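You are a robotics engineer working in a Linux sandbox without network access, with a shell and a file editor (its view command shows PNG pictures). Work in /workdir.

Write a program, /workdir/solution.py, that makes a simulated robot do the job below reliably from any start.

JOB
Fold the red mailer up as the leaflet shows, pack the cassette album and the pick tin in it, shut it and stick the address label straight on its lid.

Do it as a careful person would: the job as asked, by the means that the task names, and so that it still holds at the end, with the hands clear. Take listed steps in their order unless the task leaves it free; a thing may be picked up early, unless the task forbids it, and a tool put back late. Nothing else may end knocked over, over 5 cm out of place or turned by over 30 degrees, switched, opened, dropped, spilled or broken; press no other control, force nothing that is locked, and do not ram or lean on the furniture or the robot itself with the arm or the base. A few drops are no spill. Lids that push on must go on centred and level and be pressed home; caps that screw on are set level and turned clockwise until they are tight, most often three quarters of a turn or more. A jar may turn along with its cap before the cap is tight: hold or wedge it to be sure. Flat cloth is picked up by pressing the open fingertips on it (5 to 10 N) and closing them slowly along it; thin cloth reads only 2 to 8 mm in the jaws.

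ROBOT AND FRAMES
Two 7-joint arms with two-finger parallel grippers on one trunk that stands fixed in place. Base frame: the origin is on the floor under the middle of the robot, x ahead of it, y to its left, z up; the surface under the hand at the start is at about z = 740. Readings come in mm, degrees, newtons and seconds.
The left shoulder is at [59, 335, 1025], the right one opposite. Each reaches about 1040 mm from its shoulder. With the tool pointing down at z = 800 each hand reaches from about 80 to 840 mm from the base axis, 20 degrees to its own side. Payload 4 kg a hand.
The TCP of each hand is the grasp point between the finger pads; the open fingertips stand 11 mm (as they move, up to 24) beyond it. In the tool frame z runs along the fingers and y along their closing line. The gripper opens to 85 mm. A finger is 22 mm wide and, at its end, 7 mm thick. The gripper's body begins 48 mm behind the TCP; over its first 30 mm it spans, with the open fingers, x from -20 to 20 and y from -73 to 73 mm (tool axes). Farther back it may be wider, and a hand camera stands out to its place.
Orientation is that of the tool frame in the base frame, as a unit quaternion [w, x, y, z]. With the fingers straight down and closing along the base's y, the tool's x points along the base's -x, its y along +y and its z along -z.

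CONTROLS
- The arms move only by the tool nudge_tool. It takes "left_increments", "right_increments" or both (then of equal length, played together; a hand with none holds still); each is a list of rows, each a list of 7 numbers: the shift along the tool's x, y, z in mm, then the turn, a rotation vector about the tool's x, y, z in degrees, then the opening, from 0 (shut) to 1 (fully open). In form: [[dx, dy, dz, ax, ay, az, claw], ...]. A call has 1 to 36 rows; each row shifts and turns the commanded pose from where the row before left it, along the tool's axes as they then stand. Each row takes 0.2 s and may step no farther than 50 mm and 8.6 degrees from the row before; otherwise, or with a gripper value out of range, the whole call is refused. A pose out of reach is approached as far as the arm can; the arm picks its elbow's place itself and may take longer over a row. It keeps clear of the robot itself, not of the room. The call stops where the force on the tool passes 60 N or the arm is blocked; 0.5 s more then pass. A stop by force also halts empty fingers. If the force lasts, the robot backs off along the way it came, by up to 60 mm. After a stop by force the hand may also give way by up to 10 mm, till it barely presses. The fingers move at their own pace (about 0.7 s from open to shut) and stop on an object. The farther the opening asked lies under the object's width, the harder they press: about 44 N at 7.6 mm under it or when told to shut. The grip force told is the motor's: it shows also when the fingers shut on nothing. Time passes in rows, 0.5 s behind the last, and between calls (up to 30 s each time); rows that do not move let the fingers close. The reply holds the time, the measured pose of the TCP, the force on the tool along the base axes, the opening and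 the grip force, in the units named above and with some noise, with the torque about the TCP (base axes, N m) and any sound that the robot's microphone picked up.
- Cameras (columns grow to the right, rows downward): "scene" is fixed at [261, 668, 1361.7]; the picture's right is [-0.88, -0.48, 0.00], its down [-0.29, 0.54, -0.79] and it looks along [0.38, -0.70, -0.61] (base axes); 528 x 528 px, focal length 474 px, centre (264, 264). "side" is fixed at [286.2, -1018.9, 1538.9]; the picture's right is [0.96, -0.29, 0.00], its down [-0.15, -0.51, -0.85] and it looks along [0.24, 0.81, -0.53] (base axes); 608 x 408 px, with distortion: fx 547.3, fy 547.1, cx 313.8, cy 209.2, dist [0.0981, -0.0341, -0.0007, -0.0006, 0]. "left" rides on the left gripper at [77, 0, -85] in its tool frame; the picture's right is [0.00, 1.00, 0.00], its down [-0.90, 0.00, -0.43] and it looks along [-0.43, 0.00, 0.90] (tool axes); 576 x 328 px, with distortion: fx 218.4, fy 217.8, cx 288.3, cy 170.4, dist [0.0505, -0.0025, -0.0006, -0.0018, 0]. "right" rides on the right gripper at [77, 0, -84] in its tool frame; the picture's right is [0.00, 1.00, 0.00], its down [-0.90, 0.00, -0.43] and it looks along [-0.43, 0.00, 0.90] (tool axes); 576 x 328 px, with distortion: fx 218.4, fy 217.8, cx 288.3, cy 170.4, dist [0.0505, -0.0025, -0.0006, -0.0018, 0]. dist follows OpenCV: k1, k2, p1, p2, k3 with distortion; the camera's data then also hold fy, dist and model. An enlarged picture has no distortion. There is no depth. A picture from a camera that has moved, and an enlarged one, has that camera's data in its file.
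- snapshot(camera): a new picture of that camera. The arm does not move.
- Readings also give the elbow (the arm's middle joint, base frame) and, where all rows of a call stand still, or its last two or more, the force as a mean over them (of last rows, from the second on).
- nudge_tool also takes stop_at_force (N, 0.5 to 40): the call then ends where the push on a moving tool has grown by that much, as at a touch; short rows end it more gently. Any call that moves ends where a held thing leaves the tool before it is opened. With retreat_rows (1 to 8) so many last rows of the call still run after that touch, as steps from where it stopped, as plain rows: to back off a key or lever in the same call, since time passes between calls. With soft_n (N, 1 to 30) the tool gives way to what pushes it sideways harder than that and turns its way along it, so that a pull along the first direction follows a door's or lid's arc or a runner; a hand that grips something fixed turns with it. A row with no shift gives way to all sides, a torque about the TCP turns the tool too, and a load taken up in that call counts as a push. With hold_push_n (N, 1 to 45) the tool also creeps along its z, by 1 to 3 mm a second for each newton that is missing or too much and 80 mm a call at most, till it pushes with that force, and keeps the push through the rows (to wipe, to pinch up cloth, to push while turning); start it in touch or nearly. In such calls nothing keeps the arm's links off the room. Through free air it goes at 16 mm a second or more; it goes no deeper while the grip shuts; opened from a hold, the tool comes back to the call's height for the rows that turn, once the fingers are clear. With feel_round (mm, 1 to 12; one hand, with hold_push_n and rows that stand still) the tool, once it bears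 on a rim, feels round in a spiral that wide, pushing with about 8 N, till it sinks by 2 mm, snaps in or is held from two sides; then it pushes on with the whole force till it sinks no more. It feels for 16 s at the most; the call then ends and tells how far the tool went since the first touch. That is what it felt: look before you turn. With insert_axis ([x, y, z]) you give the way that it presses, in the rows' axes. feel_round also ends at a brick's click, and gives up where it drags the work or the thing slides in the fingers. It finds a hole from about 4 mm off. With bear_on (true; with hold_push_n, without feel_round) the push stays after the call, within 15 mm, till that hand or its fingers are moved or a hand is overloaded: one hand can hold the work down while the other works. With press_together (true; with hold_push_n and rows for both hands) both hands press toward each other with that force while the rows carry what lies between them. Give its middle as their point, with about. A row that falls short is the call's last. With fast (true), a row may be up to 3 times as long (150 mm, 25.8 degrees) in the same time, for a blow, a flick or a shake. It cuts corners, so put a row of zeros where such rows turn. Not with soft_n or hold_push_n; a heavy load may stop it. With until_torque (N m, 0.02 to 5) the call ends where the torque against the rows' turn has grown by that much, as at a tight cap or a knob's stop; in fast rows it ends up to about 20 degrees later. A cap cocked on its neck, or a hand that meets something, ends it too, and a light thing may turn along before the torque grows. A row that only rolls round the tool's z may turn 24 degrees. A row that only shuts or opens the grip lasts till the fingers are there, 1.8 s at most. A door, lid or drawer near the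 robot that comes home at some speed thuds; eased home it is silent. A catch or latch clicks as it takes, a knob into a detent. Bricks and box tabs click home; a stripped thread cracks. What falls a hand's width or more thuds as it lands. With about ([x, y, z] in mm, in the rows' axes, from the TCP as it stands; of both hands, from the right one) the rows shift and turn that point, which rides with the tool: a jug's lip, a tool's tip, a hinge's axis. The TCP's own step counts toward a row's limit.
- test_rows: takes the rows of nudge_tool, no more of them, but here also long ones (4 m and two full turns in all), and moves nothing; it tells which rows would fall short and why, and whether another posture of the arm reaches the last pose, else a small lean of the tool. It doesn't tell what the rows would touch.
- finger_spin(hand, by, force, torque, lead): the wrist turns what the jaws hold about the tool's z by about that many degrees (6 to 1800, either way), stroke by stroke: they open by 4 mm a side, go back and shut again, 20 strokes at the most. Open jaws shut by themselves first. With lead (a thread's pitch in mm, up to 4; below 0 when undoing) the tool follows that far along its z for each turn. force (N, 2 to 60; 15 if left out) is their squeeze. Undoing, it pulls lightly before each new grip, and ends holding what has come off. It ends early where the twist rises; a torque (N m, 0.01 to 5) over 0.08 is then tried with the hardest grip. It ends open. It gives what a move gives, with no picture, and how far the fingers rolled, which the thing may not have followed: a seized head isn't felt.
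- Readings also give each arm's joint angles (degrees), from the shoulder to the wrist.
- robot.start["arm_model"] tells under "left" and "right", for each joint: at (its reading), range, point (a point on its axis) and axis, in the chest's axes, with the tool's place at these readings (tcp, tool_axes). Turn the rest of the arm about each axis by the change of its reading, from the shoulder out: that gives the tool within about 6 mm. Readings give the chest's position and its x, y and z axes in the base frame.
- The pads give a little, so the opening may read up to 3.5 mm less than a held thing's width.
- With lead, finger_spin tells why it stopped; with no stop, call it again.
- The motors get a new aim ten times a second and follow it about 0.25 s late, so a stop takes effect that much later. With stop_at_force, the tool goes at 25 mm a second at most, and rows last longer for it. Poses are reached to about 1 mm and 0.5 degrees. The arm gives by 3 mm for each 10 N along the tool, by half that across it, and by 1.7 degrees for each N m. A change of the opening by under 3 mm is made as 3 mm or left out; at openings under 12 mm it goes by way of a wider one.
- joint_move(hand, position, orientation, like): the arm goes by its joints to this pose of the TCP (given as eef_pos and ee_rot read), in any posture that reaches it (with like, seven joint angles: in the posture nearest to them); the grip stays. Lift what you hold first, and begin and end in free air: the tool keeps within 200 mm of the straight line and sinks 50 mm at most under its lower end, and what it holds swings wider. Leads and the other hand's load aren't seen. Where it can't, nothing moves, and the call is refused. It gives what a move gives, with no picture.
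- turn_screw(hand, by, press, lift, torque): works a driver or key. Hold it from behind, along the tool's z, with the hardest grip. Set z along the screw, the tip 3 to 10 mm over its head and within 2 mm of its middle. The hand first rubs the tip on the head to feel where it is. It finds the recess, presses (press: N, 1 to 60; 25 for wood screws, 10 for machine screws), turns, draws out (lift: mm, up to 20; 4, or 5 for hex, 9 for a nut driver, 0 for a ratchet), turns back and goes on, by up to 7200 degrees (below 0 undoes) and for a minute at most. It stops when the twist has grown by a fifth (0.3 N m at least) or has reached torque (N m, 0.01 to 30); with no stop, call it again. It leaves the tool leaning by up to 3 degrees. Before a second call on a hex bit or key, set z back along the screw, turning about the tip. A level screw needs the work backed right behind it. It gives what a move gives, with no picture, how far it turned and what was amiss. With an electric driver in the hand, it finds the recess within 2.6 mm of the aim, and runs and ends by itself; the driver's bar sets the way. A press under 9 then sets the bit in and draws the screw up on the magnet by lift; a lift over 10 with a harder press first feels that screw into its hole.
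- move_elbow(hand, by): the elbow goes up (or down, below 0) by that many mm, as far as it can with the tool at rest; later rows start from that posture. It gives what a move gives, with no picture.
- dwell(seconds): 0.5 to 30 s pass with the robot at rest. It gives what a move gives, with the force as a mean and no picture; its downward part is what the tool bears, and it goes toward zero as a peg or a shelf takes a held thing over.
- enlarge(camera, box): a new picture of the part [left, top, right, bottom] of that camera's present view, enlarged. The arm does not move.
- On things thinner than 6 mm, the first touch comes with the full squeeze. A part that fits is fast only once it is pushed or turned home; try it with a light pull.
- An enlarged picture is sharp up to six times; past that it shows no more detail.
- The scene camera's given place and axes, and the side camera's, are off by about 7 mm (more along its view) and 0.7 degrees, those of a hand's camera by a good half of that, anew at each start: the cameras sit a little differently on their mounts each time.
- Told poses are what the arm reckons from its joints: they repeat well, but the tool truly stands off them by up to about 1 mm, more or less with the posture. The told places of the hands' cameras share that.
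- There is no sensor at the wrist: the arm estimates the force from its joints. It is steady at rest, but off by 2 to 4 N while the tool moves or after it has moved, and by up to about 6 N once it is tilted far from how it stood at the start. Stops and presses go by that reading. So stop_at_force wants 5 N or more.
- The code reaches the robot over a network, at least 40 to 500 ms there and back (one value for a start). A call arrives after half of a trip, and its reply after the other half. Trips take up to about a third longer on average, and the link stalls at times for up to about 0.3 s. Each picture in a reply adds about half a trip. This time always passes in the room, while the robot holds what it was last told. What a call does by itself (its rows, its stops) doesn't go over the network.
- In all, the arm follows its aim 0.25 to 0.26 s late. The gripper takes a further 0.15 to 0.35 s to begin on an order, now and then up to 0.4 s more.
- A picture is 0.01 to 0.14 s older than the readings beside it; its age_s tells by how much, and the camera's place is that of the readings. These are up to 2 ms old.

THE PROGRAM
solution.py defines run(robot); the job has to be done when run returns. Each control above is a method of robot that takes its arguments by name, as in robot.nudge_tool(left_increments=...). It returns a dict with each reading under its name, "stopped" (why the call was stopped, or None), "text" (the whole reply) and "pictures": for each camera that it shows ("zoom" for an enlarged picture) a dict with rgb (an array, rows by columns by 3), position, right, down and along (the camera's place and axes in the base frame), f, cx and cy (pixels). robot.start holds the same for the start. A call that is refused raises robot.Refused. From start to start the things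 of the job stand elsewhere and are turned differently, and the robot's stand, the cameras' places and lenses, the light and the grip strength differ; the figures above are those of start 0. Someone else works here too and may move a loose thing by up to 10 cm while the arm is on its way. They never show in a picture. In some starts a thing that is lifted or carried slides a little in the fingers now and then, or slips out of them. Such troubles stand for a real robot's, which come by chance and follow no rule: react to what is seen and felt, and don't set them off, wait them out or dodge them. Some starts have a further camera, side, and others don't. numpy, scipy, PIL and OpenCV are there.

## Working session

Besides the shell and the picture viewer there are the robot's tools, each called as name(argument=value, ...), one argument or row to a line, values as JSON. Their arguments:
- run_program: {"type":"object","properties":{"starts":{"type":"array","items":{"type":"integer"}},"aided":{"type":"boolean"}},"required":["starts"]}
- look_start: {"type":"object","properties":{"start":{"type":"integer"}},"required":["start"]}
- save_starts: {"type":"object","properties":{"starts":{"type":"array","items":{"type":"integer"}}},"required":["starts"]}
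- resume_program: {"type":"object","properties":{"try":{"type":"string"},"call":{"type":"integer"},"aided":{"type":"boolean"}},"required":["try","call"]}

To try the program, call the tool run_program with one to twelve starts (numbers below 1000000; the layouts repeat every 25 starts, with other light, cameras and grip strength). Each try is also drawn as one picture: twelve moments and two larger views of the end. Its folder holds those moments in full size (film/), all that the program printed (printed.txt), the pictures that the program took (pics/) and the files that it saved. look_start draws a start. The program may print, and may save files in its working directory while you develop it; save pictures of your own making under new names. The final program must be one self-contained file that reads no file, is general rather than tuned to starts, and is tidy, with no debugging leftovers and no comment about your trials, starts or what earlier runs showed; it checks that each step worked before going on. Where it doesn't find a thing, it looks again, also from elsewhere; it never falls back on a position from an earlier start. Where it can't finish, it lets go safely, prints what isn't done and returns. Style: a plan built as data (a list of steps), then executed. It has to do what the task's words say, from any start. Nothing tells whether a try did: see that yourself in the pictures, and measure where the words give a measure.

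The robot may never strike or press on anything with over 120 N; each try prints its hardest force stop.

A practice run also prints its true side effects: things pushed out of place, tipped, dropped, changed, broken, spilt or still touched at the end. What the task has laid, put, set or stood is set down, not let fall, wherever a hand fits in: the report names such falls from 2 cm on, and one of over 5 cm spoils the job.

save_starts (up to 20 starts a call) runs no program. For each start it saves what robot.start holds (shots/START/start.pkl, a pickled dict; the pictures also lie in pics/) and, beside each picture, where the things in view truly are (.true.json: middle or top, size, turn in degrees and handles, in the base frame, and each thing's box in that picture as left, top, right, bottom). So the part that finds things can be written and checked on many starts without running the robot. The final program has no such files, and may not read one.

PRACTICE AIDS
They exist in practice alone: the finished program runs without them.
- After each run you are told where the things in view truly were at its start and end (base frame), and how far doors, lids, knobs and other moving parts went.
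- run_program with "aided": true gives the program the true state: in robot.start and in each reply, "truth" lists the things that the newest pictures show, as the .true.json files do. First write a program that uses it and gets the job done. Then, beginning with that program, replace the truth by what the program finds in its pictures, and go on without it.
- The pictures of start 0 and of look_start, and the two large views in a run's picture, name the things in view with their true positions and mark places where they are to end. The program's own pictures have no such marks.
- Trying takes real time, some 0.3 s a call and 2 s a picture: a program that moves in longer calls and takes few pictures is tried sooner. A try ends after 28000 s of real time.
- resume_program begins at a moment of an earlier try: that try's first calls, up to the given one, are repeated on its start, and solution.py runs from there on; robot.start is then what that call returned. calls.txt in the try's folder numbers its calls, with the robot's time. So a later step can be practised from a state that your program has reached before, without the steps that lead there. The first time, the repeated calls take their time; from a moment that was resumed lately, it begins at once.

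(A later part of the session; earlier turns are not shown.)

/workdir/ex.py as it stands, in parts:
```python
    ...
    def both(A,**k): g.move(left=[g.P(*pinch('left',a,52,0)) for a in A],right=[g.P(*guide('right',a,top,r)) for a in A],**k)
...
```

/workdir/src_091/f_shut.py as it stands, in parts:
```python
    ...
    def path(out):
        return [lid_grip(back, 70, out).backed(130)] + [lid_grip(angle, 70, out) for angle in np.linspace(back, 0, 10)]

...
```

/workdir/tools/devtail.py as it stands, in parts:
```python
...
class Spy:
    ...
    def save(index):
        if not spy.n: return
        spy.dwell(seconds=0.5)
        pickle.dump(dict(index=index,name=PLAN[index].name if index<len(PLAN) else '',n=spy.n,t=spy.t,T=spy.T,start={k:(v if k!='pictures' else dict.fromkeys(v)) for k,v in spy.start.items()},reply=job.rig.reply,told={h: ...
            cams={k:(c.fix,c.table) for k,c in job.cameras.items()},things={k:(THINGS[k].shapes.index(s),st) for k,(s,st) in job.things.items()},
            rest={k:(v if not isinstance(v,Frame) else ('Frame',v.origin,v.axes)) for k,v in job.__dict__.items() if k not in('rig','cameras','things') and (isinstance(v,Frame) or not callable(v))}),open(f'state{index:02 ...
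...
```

```bash
cd /workdir && cat src/e_pack.py
```

```text
from d_fold import *


# ---------------------------------------------------------------------------------------------
# Packing.  A thing's frame has y along its length.  To reach far, the hand may tilt (the wrist
# comes toward the robot) and roll (the wrist goes along the thing).
# ---------------------------------------------------------------------------------------------

Item = namedtuple('Item', 'packed width v floor')
ITEMS = {'cassette': Item(CASSETTE_PACKED, 69, 0, 3), 'tin': Item(TIN, 53, -10, 20)}


def across(roll):
    return lean('left', roll, 0, 90)


def tilted_cassette(angle, roll, gap, lift=0.0):
    """Fingers on the faces of the standing cassette, which leans on its near edge by an angle."""
    return Frame(vec(-8.5, 0, lift), rot(Y, -angle)) * Pose(vec(8.5, 0, 47), across(roll), gap)


def laying_path(roll):
    """Leans the cassette far over, then lowers its top on the lower finger and draws that out."""
    def lower_finger(x, z, angle):
        return Frame((x, 0, z + abs(roll) / 10), rot(Y, -angle)) * Pose(11 * X, across(roll), 22)

    return ([tilted_cassette(62, roll, gap, lift) for gap, lift in ((8, 8), (8, 0), (22, 0))]
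            + [lower_finger(*spot) for spot in ((-63.5, 24, 62), (-70.5, 10, 45), (-88.5, 10, 45), (-108, 100, 45))])


def over_item(width, tilt=0.0, roll=0.0):
    """Fingers at the sides of a flat thing, with their tips just clear of what it lies on."""
    return Frame(vec(-width / 2, 0, 0), rot(Y, -tilt)) * Pose(vec(width / 2, 0, 4 + abs(roll) / 8), across(roll), width)


def packing_spot(job):
    """A place well on the table where the opened box is out of the hands' way."""
    grips = [place(state) * (tilted_cassette(15, 0, 75) if shape is CASSETTE_STANDING else over_item(85))
             for name, (shape, state) in job.things.items() if name in ITEMS]
    hands = np.vstack([sweep([pose.moved(0, 0, 100), pose]).reshape(-1, 4) for pose in grips])
    things = Room(job.obstacles())

    def merit(state):
        points = mailer_points(state)
        return min(35, things.tree.query(points)[0].min(), Room([points]).clearance(hands)) - abs(state['y'] + 10) / 12

    return max(({**job.mailer, 'x': job.edge_at(y) + 76, 'y': y, 'yaw': 0} for y in range(-140, 101, 10)), key=merit)


def move_inward(job):
    """The right hand, which has the wall, slides the box away from the table's edge."""
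    spot, held = packing_spot(job), job.rig.told['right']
    wall = Pose(job.box.local(held.tip), job.box.axes.T @ held.axes)
    job.go('right', [wall.moved(0, 0, 7)], mm=3)
    job.mailer.update({key: spot[key] for key in PLACE})
    job.go('right', [wall.moved(0, 0, 7), wall], mm=8, deg=2)
    held_in = job.box
    job.measure(['left'], {'back': 3, 'lid': 4})
    if job.edge_u() > -58:
        raise Failed("the box still hangs over the table's edge")
    job.go('right', [wall.opened(gap).moved(0, 0, 4) for gap in (0, 10, 20, 30, 30)] + [wall.opened(30).moved(0, 0, 84)], held_in)
    job.park('right')


def laying_spot(job, roll):
    """Free table near the cassette where it can be laid down and taken again from above."""
    state = job.things['cassette'][1]
    room = Room(job.obstacles(['cassette']) + [mailer_points(job.mailer)])
    lying = Frame(-43 * X)
    points = block(lying, 69, 109, 69)
    balls = np.vstack([sweep(laying_path(roll)).reshape(-1, 4), hand_balls(lying * over_item(69).jaws(85)),
                       np.column_stack([points, np.zeros(len(points))])])

    def merit(spot):
        frame = on_table(*spot)
        return (min(30, room.clearance(np.column_stack([frame(balls[:, :3]), balls[:, 3]])))
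                - np.hypot(spot[0] - state['x'], spot[1] - state['y']) / 25 - abs(spot[2]) / 10)

    near = int(job.edge_at(250)) + 130
    return on_table(*max(((x, y, yaw) for x in range(760, near, -25) for y in range(80, 440, 25) for yaw in (-20, 0, 20)), key=merit))


def holds(job, width):
    return abs(job.rig.gap('left') - width + 1) < 4


def back_out(job, gap):
    """Opens the left hand where it is and lifts it straight up."""
    job.grip('left', gap)
    job.go('left', [job.rig.told['left'].at_height(TABLE + 75)], Frame(), mm=12)
    job.go('left', [job.rig.told['left'].moved(-10, 0, 60)], Frame())


def lay_down(job, state):
    here = place(state)
    leans = ((0, 0), (12, 0), (12, 15), (12, -15), (24, 0), (24, 15), (24, -15), (24, 30), (24, -30))
    tilt, roll = job.easiest('left', {way: [here * tilted_cassette(*way, 75, lift) for lift in (70, 0)] for way in leans})
    there, path, grip = laying_spot(job, roll), laying_path(roll), tilted_cassette(tilt, roll, 50 + tilt)
    job.reach('left', [here * grip.moved(0, 0, 70), here * grip] + [there * pose for pose in path], Frame())
    if job.feel('left', [here * grip], mm=10):
        return back_out(job, grip.gap)
    job.go('left', [grip.opened(gap) for gap in (*range(40 + tilt, 15, -8), 8, 8, 8)], here)
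    between = np.linspace(here.origin, there.origin, 12)
    lift = 8 if np.linalg.norm(between - place(job.things['tin'][1]).origin, axis=1).min() > 125 else 30
    way = [frame * tilted_cassette(tilt, roll, 8, lift) for frame in (here, there)] + [there * path[0]]
    if not (holds(job, 17) and job.carry('left', way, mm=25, deg=5) and holds(job, 17)):
        set_down(job, 'left')
        return back_out(job, 70)
    job.feel('left', [there * path[1]], mm=3)
    job.grip('left', 22)
    job.go('left', path[3:6], there, mm=3, deg=3)
    job.go('left', path[6:], there)
    job.things['cassette'] = CASSETTE_LYING, dict(zip(PLACE, (*there(-43 * X)[:2], there.yaw)))


def lay_cassette(job):
    """The cassette stands on its edge, and is too tall for the box that way."""
    for _ in range(6):
        shape, state = job.find('cassette')
        if shape is CASSETTE_LYING:
            return state
        lay_down(job, state)
    raise Failed('the cassette does not lie down')


def is_packed(job, item):
    """Looks into the box from above."""
    views = [job.look('left', job.box((0, v, 20)), 270, job.box.axes @ across(12 + v / 2)) for v in (-10, 20)]
    expected = {**job.mailer, **dict(zip('xy', job.box(item.v * Y))), 'z': item.floor}
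    fit = track(item.packed, expected, views, {'x': 8, 'y': 15, 'yaw': 8, 'z': 5})
    return fit.match > 0.5 and fit.count > 30 and fit.state['z'] < item.floor + 8


def watch_box(job):
    """The right hand looks on from afar.  Returns whether the box had to be found anew."""
    def view():
        return job.look('right', job.box((20, 0, 30)), 470, lean('right', 42, 10))

    if job.is_still_there(MAILER, job.mailer, [view()]):
        return False
    job.measure(['right'], {'back': 2, 'lid': 5})
    view()
    return True


def carry_in(job, item, level):
    """Carries a thing low to the box, and over its wall.  Returns whether it is still in the hand."""
    for _ in range(2):
        beside = job.box * level.moved(-15, 165, 28)
        if not job.carry('left', [job.rig.told['left'].at_height(beside.tip[2]), beside], mm=25):
            return False
        if not watch_box(job):
            break
    way = [job.box * level.moved(*shift) for shift in ((-15, 165, 64), (0, 0, 64), (0, 0, 44))]
    return holds(job, item.width) and job.carry('left', way, mm=25) and holds(job, item.width)


def put_in(job, name):
    """Takes a flat thing across its width and sets it down inside the box."""
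    item, here = ITEMS[name], place(lay_cassette(job) if name == 'cassette' else job.find(name)[1])
    leans = ((0, 0), (0, 12), (0, -12), (6, 0), (6, 20), (6, -20), (12, 0), (12, 20), (12, -20))
    tilt, roll = job.easiest('left', {way: [here * over_item(item.width, *way).moved(0, 0, z) for z in (80, 0)] for way in leans})
    grip, level = over_item(item.width, tilt, roll), over_item(item.width, 0, roll).jaws(item.width - 8).moved(0, item.v, 0)
    job.reach('left', [here * grip.jaws(85).moved(0, 0, 55), here * grip, job.box * level.moved(0, 0, 64)], Frame())
    if not job.is_ready(name) or job.feel('left', [here * grip.jaws(85)], mm=10):
        return back_out(job, 85)
    job.go('left', [grip.jaws(item.width + more) for more in (6, 0, -4, -8, -8, -8)], here)
    if holds(job, item.width) and carry_in(job, item, level):
        job.feel('left', [job.box * level.moved(0, 0, item.floor)], mm=5)
    else:
        set_down(job, 'left')
    back_out(job, item.width + 5)


def pack(job, name):
    for _ in range(6):
        job.measure(['left'], {'back': 2, 'lid': 5})
        watch_box(job)
        put_in(job, name)
        if is_packed(job, ITEMS[name]):
            del job.things[name]
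            return
    raise Failed(f'the {name} is not in the box')
```

```bash
cd /workdir && mkdir -p view && cat > tools/strip.py <<'E'
import sys,glob,os
from PIL import Image,ImageDraw
run,lo,hi=sys.argv[1],int(sys.argv[2]),int(sys.argv[3]);out=sys.argv[4]
r,s=run.split('.')
fs=[f for f in sorted(glob.glob(f'/workdir/runs/{r}_start{s}/pics/*.png')) if lo<=int(os.path.basename(f)[:3])<=hi]
W,H,C=384,219,4
im=Image.new('RGB',(W*C,H*((len(fs)+C-1)//C)))
for i,f in enumerate(fs):
    t=Image.open(f).convert('RGB').resize((W,H));ImageDraw.Draw(t).text((3,3),os.path.basename(f),fill=(255,255,0));im.paste(t,(i%C*W,i//C*H))
im.save(out)
E
python3 tools/strip.py 099.307 280 372 view/s307.png; python3 tools/strip.py 099.308 270 360 view/s308.png; python3 tools/strip.py 099.311 275 370 view/s311.png; ls runs/099_start308/pics/*.png | xargs -n1 basename | sed -n '58,98p' | tr '\n' ' '
```

```text
253_left.png 260_left.png 262_left.png 273_left.png 277_left.png 279_left.png 281_left.png 283_right.png 285_left.png 287_left.png 289_left.png 295_right.png 302_left.png 304_left.png 306_left.png 308_left.png 310_right.png 312_left.png 315_left.png 317_left.png 325_left.png 327_left.png 329_left.png 331_left.png 333_right.png 335_left.png 337_left.png 340_left.png 344_left.png 346_left.png 348_left.png 353_right.png 361_left.png 363_left.png 365_left.png 367_right.png 369_left.png 375_right.png 377_right.png 401_right.png 403_right.png 
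```

View /workdir/view/s307.png

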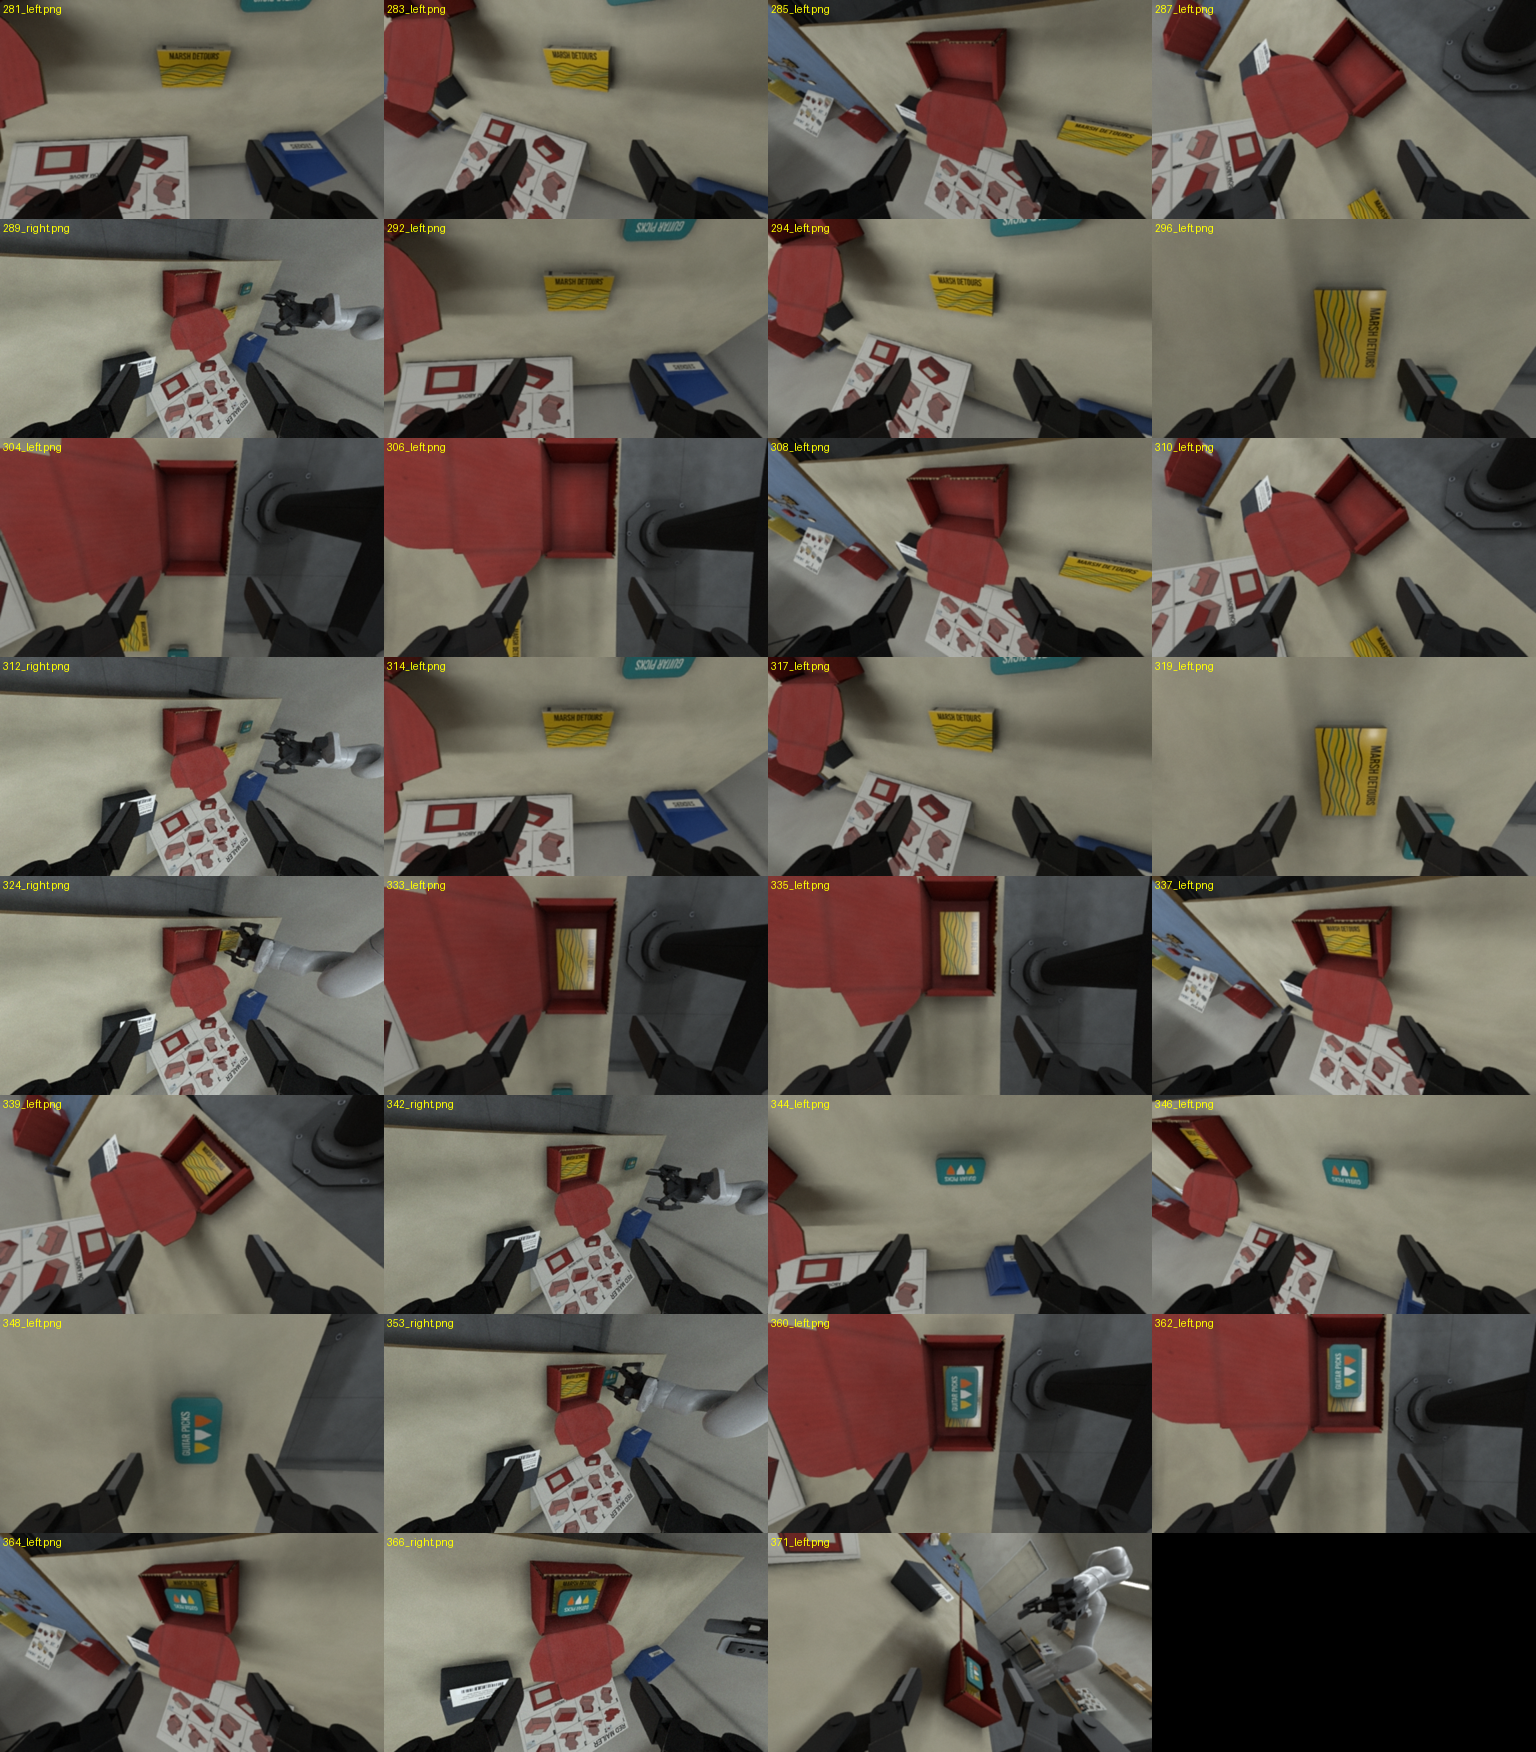

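View /workdir/view/s308.png

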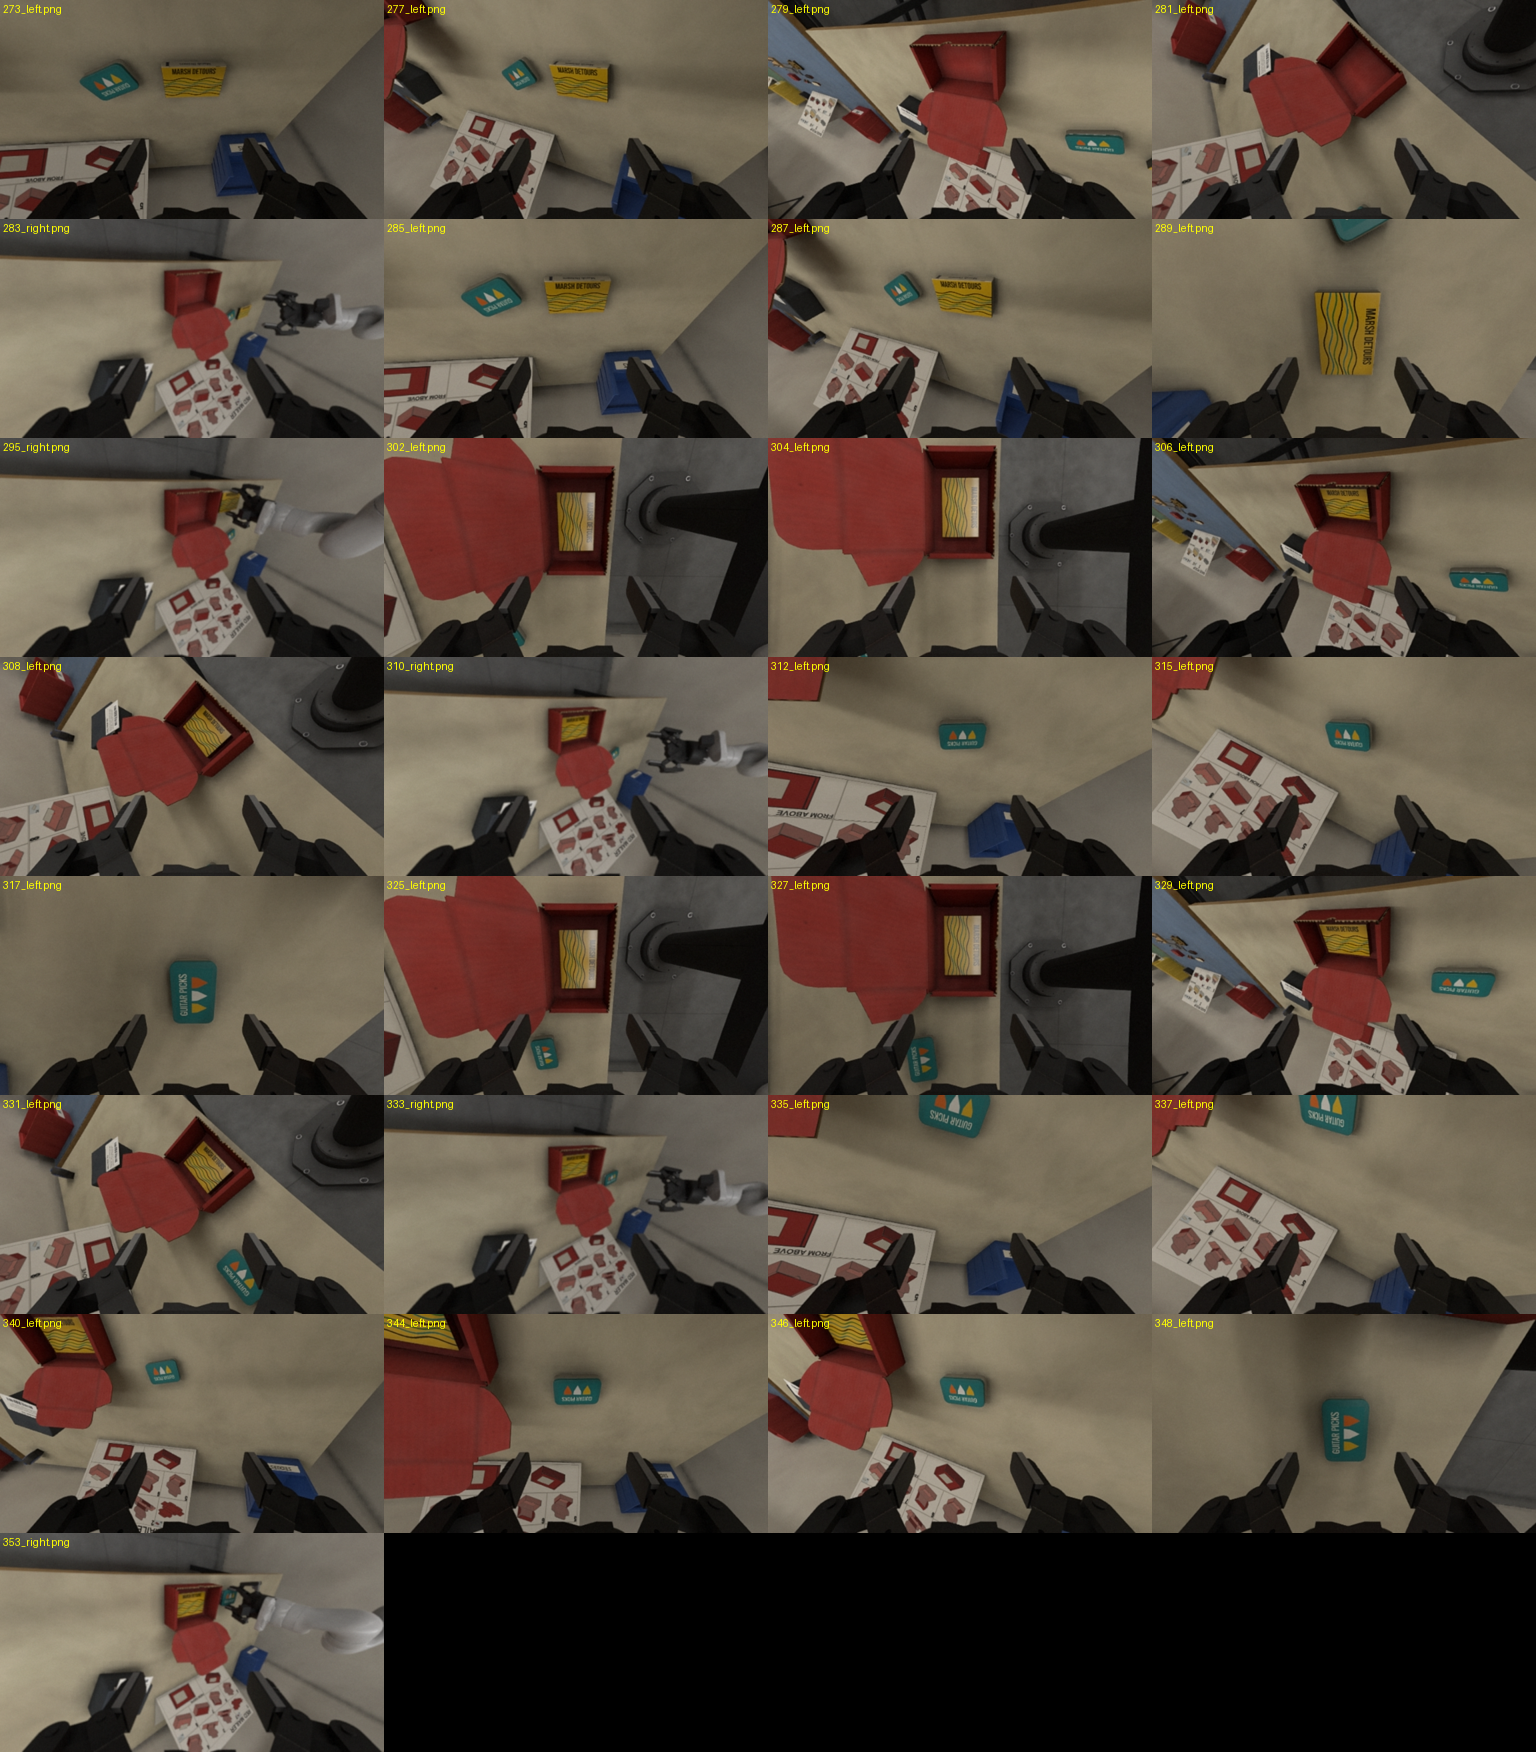

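View /workdir/view/s311.png

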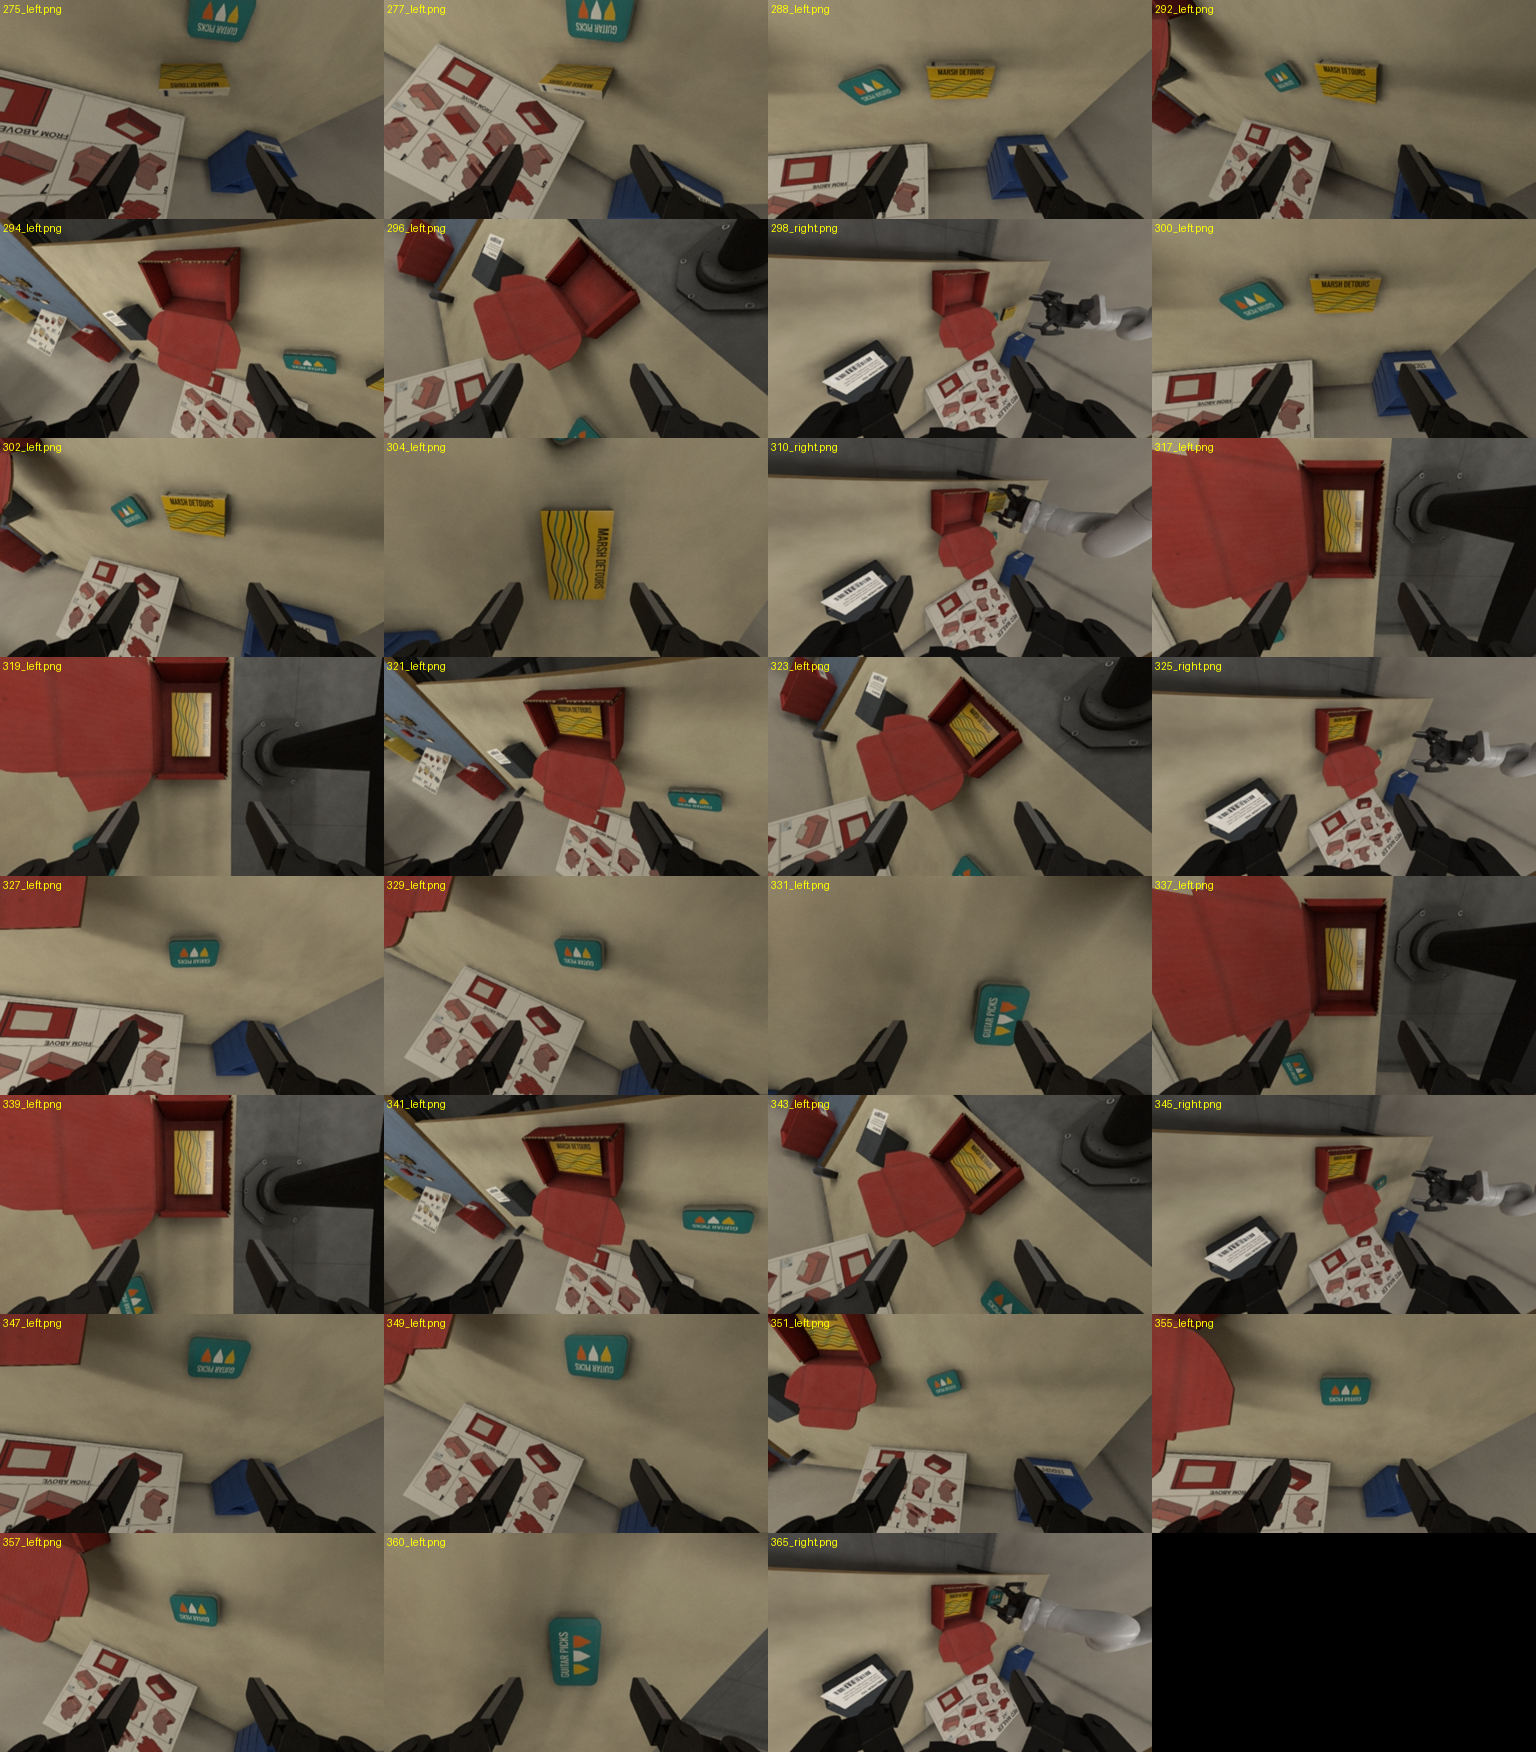

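```bash
cd /workdir && cat > tools/check.py <<'E'
"""for each try of a run: last look into the box, and the last picture"""
import sys,glob,os,json,numpy as np
from PIL import Image,ImageDraw
r=sys.argv[1];ds=sorted(glob.glob(f'/workdir/runs/{r}_start*'))
W,H=384,219
im=Image.new('RGB',(W*4,H*((len(ds)+1)//2)))
for i,d in enumerate(ds):
    fs=sorted(glob.glob(d+'/pics/*.png'))
    for j,f in enumerate((fs[-27],fs[-1])):
        t=Image.open(f).convert('RGB');w,h=t.size;t=t.crop((w//2-160,0,w//2+160,183)).resize((W,H),Image.LANCZOS)
        ImageDraw.Draw(t).text((3,3),d[-3:]+' '+os.path.basename(f),fill=(255,255,0));im.paste(t,((i%2*2+j)*W,i//2*H))
im.save('/workdir/view/check.png')
E
python3 tools/check.py 099; sed -n '255,272p' runs/099_start307/calls.txt | tr '\n' ';'; echo; sed -n '272,290p' runs/099_start308/calls.txt | tr '\n' ';'
```

```text
255 655.2 s nudge_tool;256 655.4 s snapshot;257 658.3 s nudge_tool;258 660.8 s nudge_tool;259 662.4 s nudge_tool;260 663.4 s nudge_tool;261 664.8 s nudge_tool;262 665.8 s nudge_tool;263 668.1 s nudge_tool;264 668.2 s snapshot;265 669.5 s nudge_tool;266 669.7 s snapshot;267 673.3 s nudge_tool;268 673.4 s snapshot;269 676.2 s nudge_tool;270 676.3 s snapshot;271 677.6 s nudge_tool;272 677.8 s snapshot;
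272 644.2 s snapshot;273 646.0 s nudge_tool;274 646.1 s snapshot;275 650.6 s nudge_tool;276 650.7 s snapshot;277 653.6 s nudge_tool;278 656.0 s nudge_tool;279 658.4 s nudge_tool;280 659.6 s nudge_tool;281 661.0 s nudge_tool;282 662.0 s nudge_tool;283 663.7 s nudge_tool;284 663.9 s snapshot;285 665.4 s nudge_tool;286 665.5 s snapshot;287 669.1 s nudge_tool;288 669.3 s snapshot;289 672.0 s nudge_tool;290 672.2 s snapshot;
```

View /workdir/view/check.png

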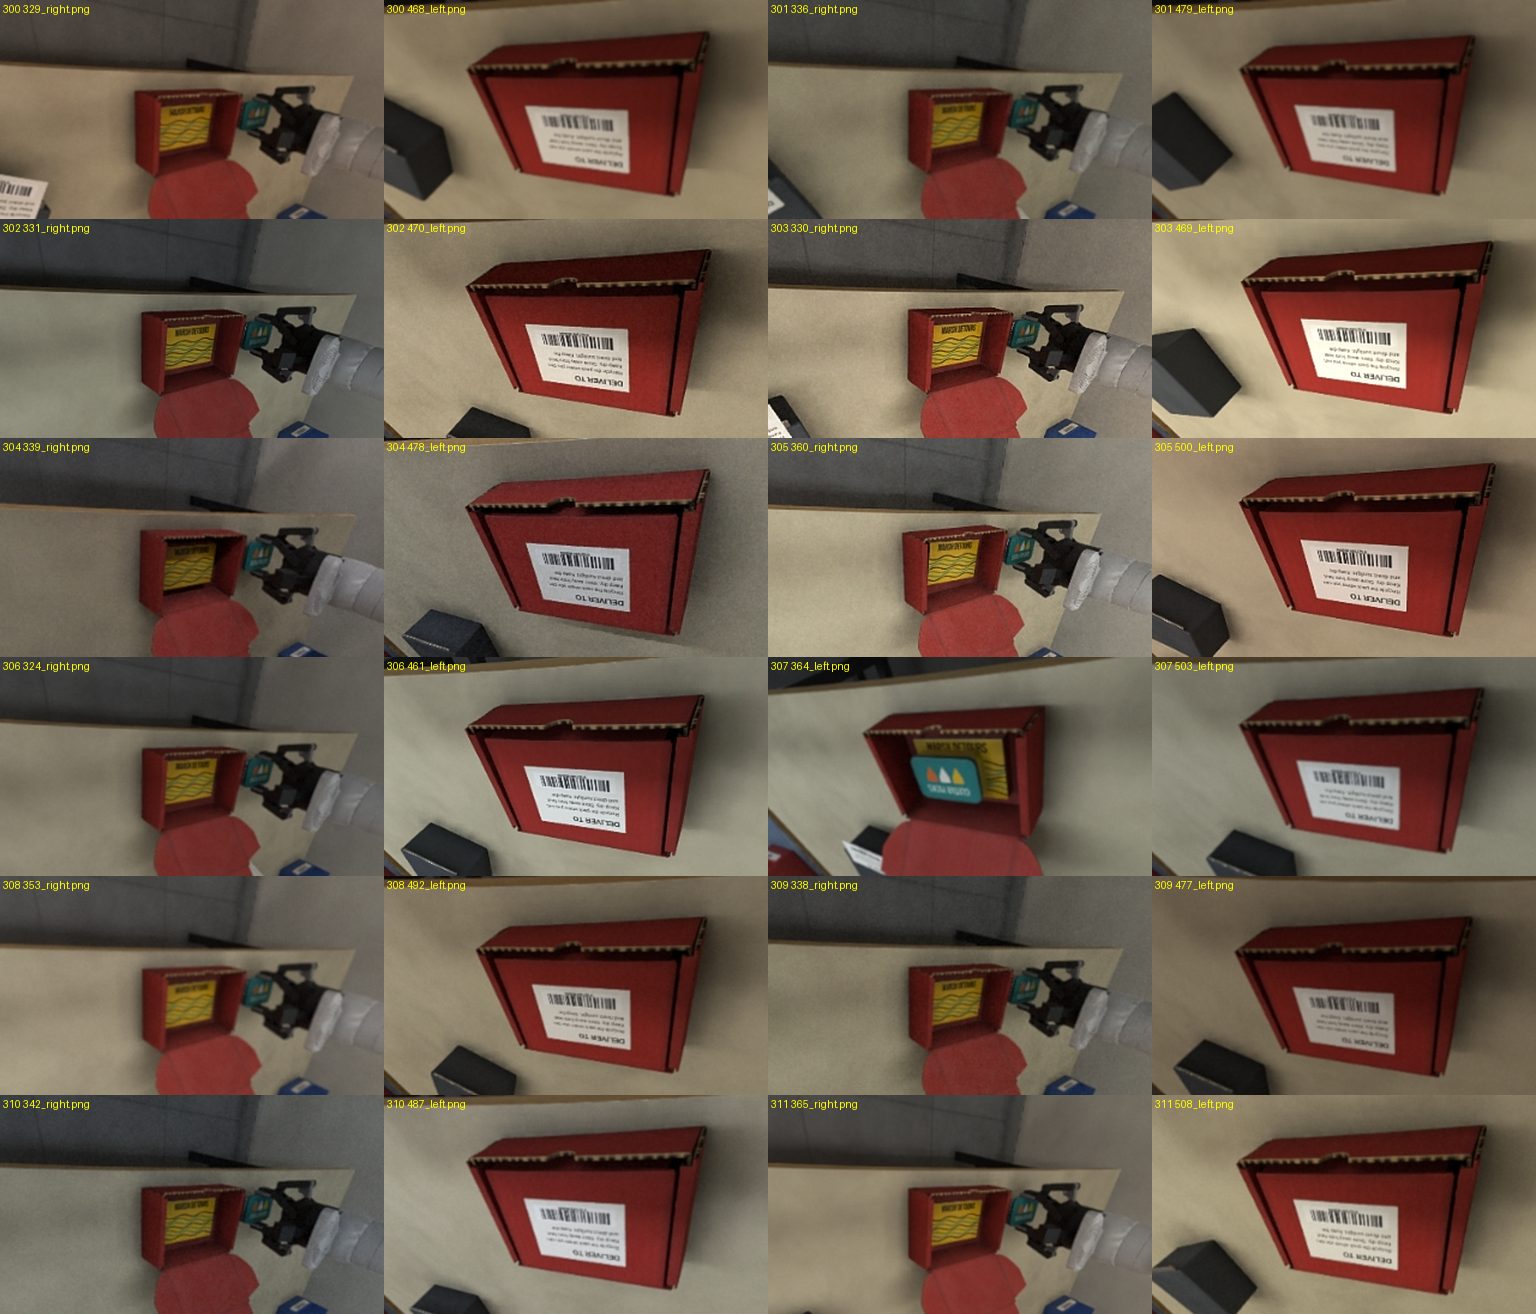

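```bash
cd /workdir && sed -i 's/fs\[-27\]/fs[-25]/' tools/check.py && python3 tools/strip.py 099.307 375 460 view/s307.png && python3 tools/strip.py 099.311 366 380 view/s311.png && python3 - <<'E'
from PIL import Image
a,b=Image.open('/workdir/view/s307.png'),Image.open('/workdir/view/s311.png')
im=Image.new('RGB',(a.width,a.height+b.height));im.paste(a,(0,0));im.paste(b,(0,a.height));im.save('/workdir/view/both.png')
E
cat src/g_label.py | sed -n 1,90p
```

```text
from f_shut import *


# ---------------------------------------------------------------------------------------------
# The label.  Its frame has y along its long side; the edge at -x hangs over the feeder.
# ---------------------------------------------------------------------------------------------

LID_MIDDLE = vec(4, 0, 54)
PEEL = ((0, 4, 18), (2, 10, 28), (6, 20, 35), (13, 35, 35), (22, 52, 35), (33, 70, 35), (45, 95, 35), (45, 115, 30))


def label_grip(heading, gap):
    """Level fingers, one over the other, on the near right corner of the label."""
    return Pose(vec(-10 - 11 * np.sin(np.radians(heading)), -32, 0), rot(Z, heading) @ aim(X, -Y), gap)


def pitched(pose, angle):
    """The fingers pointing down by an angle."""
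    return pose._replace(axes=rot(-pose.axes[:, 0], angle) @ pose.axes)


def peeling_path(heading):
    grip = label_grip(heading, 30).moved(0, 0, -1)
    way_in = [pitched(pose, 8) for pose in (grip.backed(50).moved(0, 0, 120), grip.backed(50).moved(0, 0, 8), grip)]
    return way_in + [Frame(grip.tip + [0, y, z], rot(X, 8 - tilt)) * pitched(Pose(vec(0, 0, 0), grip.axes), 8) for y, z, tilt in PEEL]


def has_label(job):
    return 0.15 < job.rig.gap('right') < 2


def peel_label(job):
    """Takes the label by its overhanging corner and peels it off along its length."""
    shape, state = job.find('label')
    frame = shape.frames(state)[0]
    paths = {heading: [frame * pose for pose in peeling_path(heading)] for heading in (75, 67, 60, 52, 45, 37, 30, 22, 15)}
    job.label_heading = job.easiest('right', paths)
    path = paths[job.label_heading]
    job.reach('right', path, Frame())
    if not job.is_ready('label'):
        raise Failed('the label has been moved')
    if not job.feel('right', path[1:3], mm=10):
        job.go('right', [path[2].opened(gap) for gap in (20, 12, 6, 0, 0, 0)], Frame())
    if not has_label(job):
        job.go('right', path[2::-1], Frame(), mm=10)
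        raise Failed('the label is not in the fingers')
    job.go('right', path[3:], Frame(), mm=4, deg=4)
    if not has_label(job):
        raise Failed('the label does not come off the feeder')


def look_at_lid(job, height):
    middle = job.box(LID_MIDDLE + height * Z)
    return [job.look('left', middle, 240, job.box.axes @ lean('left', *angles)) for angles in ((35, 0, 45), (25, 25, 0))]


def see_label(job, views, height, slope):
    """Finds the label over the middle of the lid.  Returns its frame, made level, in the mailer's."""
    middle = job.box(LID_MIDDLE + height * Z)
    expected = {'x': middle[0], 'y': middle[1], 'yaw': job.box.yaw, 'z': middle[2] - TABLE, 'slope': slope}
    fit = track(LABEL, expected, views, {'x': 8, 'y': 8, 'yaw': 8, 'z': 4, 'slope': 5})
    if not fit.good:
        raise Failed('the label is not seen over the lid')
    return Frame(job.box.local(place(fit.state).origin), rot(Z, fit.state['yaw'] - job.box.yaw))


def on_lid(hand, u, v, height, out=20):
    return touching(lean(hand, out), LID_MIDDLE + [u, v, height], -Z)


def lowered(job, slope, height, tilt, gap=0.0, back=0.0):
    """The right hand with the label, whose far end is at a height over the lid."""
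    grip = label_grip(job.label_heading, 0)
    knuckle_room = min(6, (75 - job.label_heading) / 3)
    end = Frame(LID_MIDDLE + [0, 45, height + knuckle_room], rot(X, -slope))
    return Pose(end(grip.backed(back).tip - [0, 45, 0]), rot(X, -tilt) @ grip.axes, gap)


def beside_lid(job, gap=0.0):
    """The right hand on its way to the lid or from it, far enough ahead for the wrist to pass the shoulder."""
    return lowered(job, 15, 70, 15, gap).moved(100 * np.cos(np.radians(job.label_heading)), -70, 0)


def make_room_for_label(job):
    """A hand that has the label from the front needs the box farther from the trunk."""
    short = 630 - job.mailer['x']
    if job.label_heading < 60 and short > 15:
        spots = ((-80, 100), (-80, 35), (short - 56, 35), (short - 80, 35), (short - 80, 100))
        path = [touching(lean('left', 10, 15), vec(u, 0, z), X) for u, z in spots]
        job.approach({'left': path})
```

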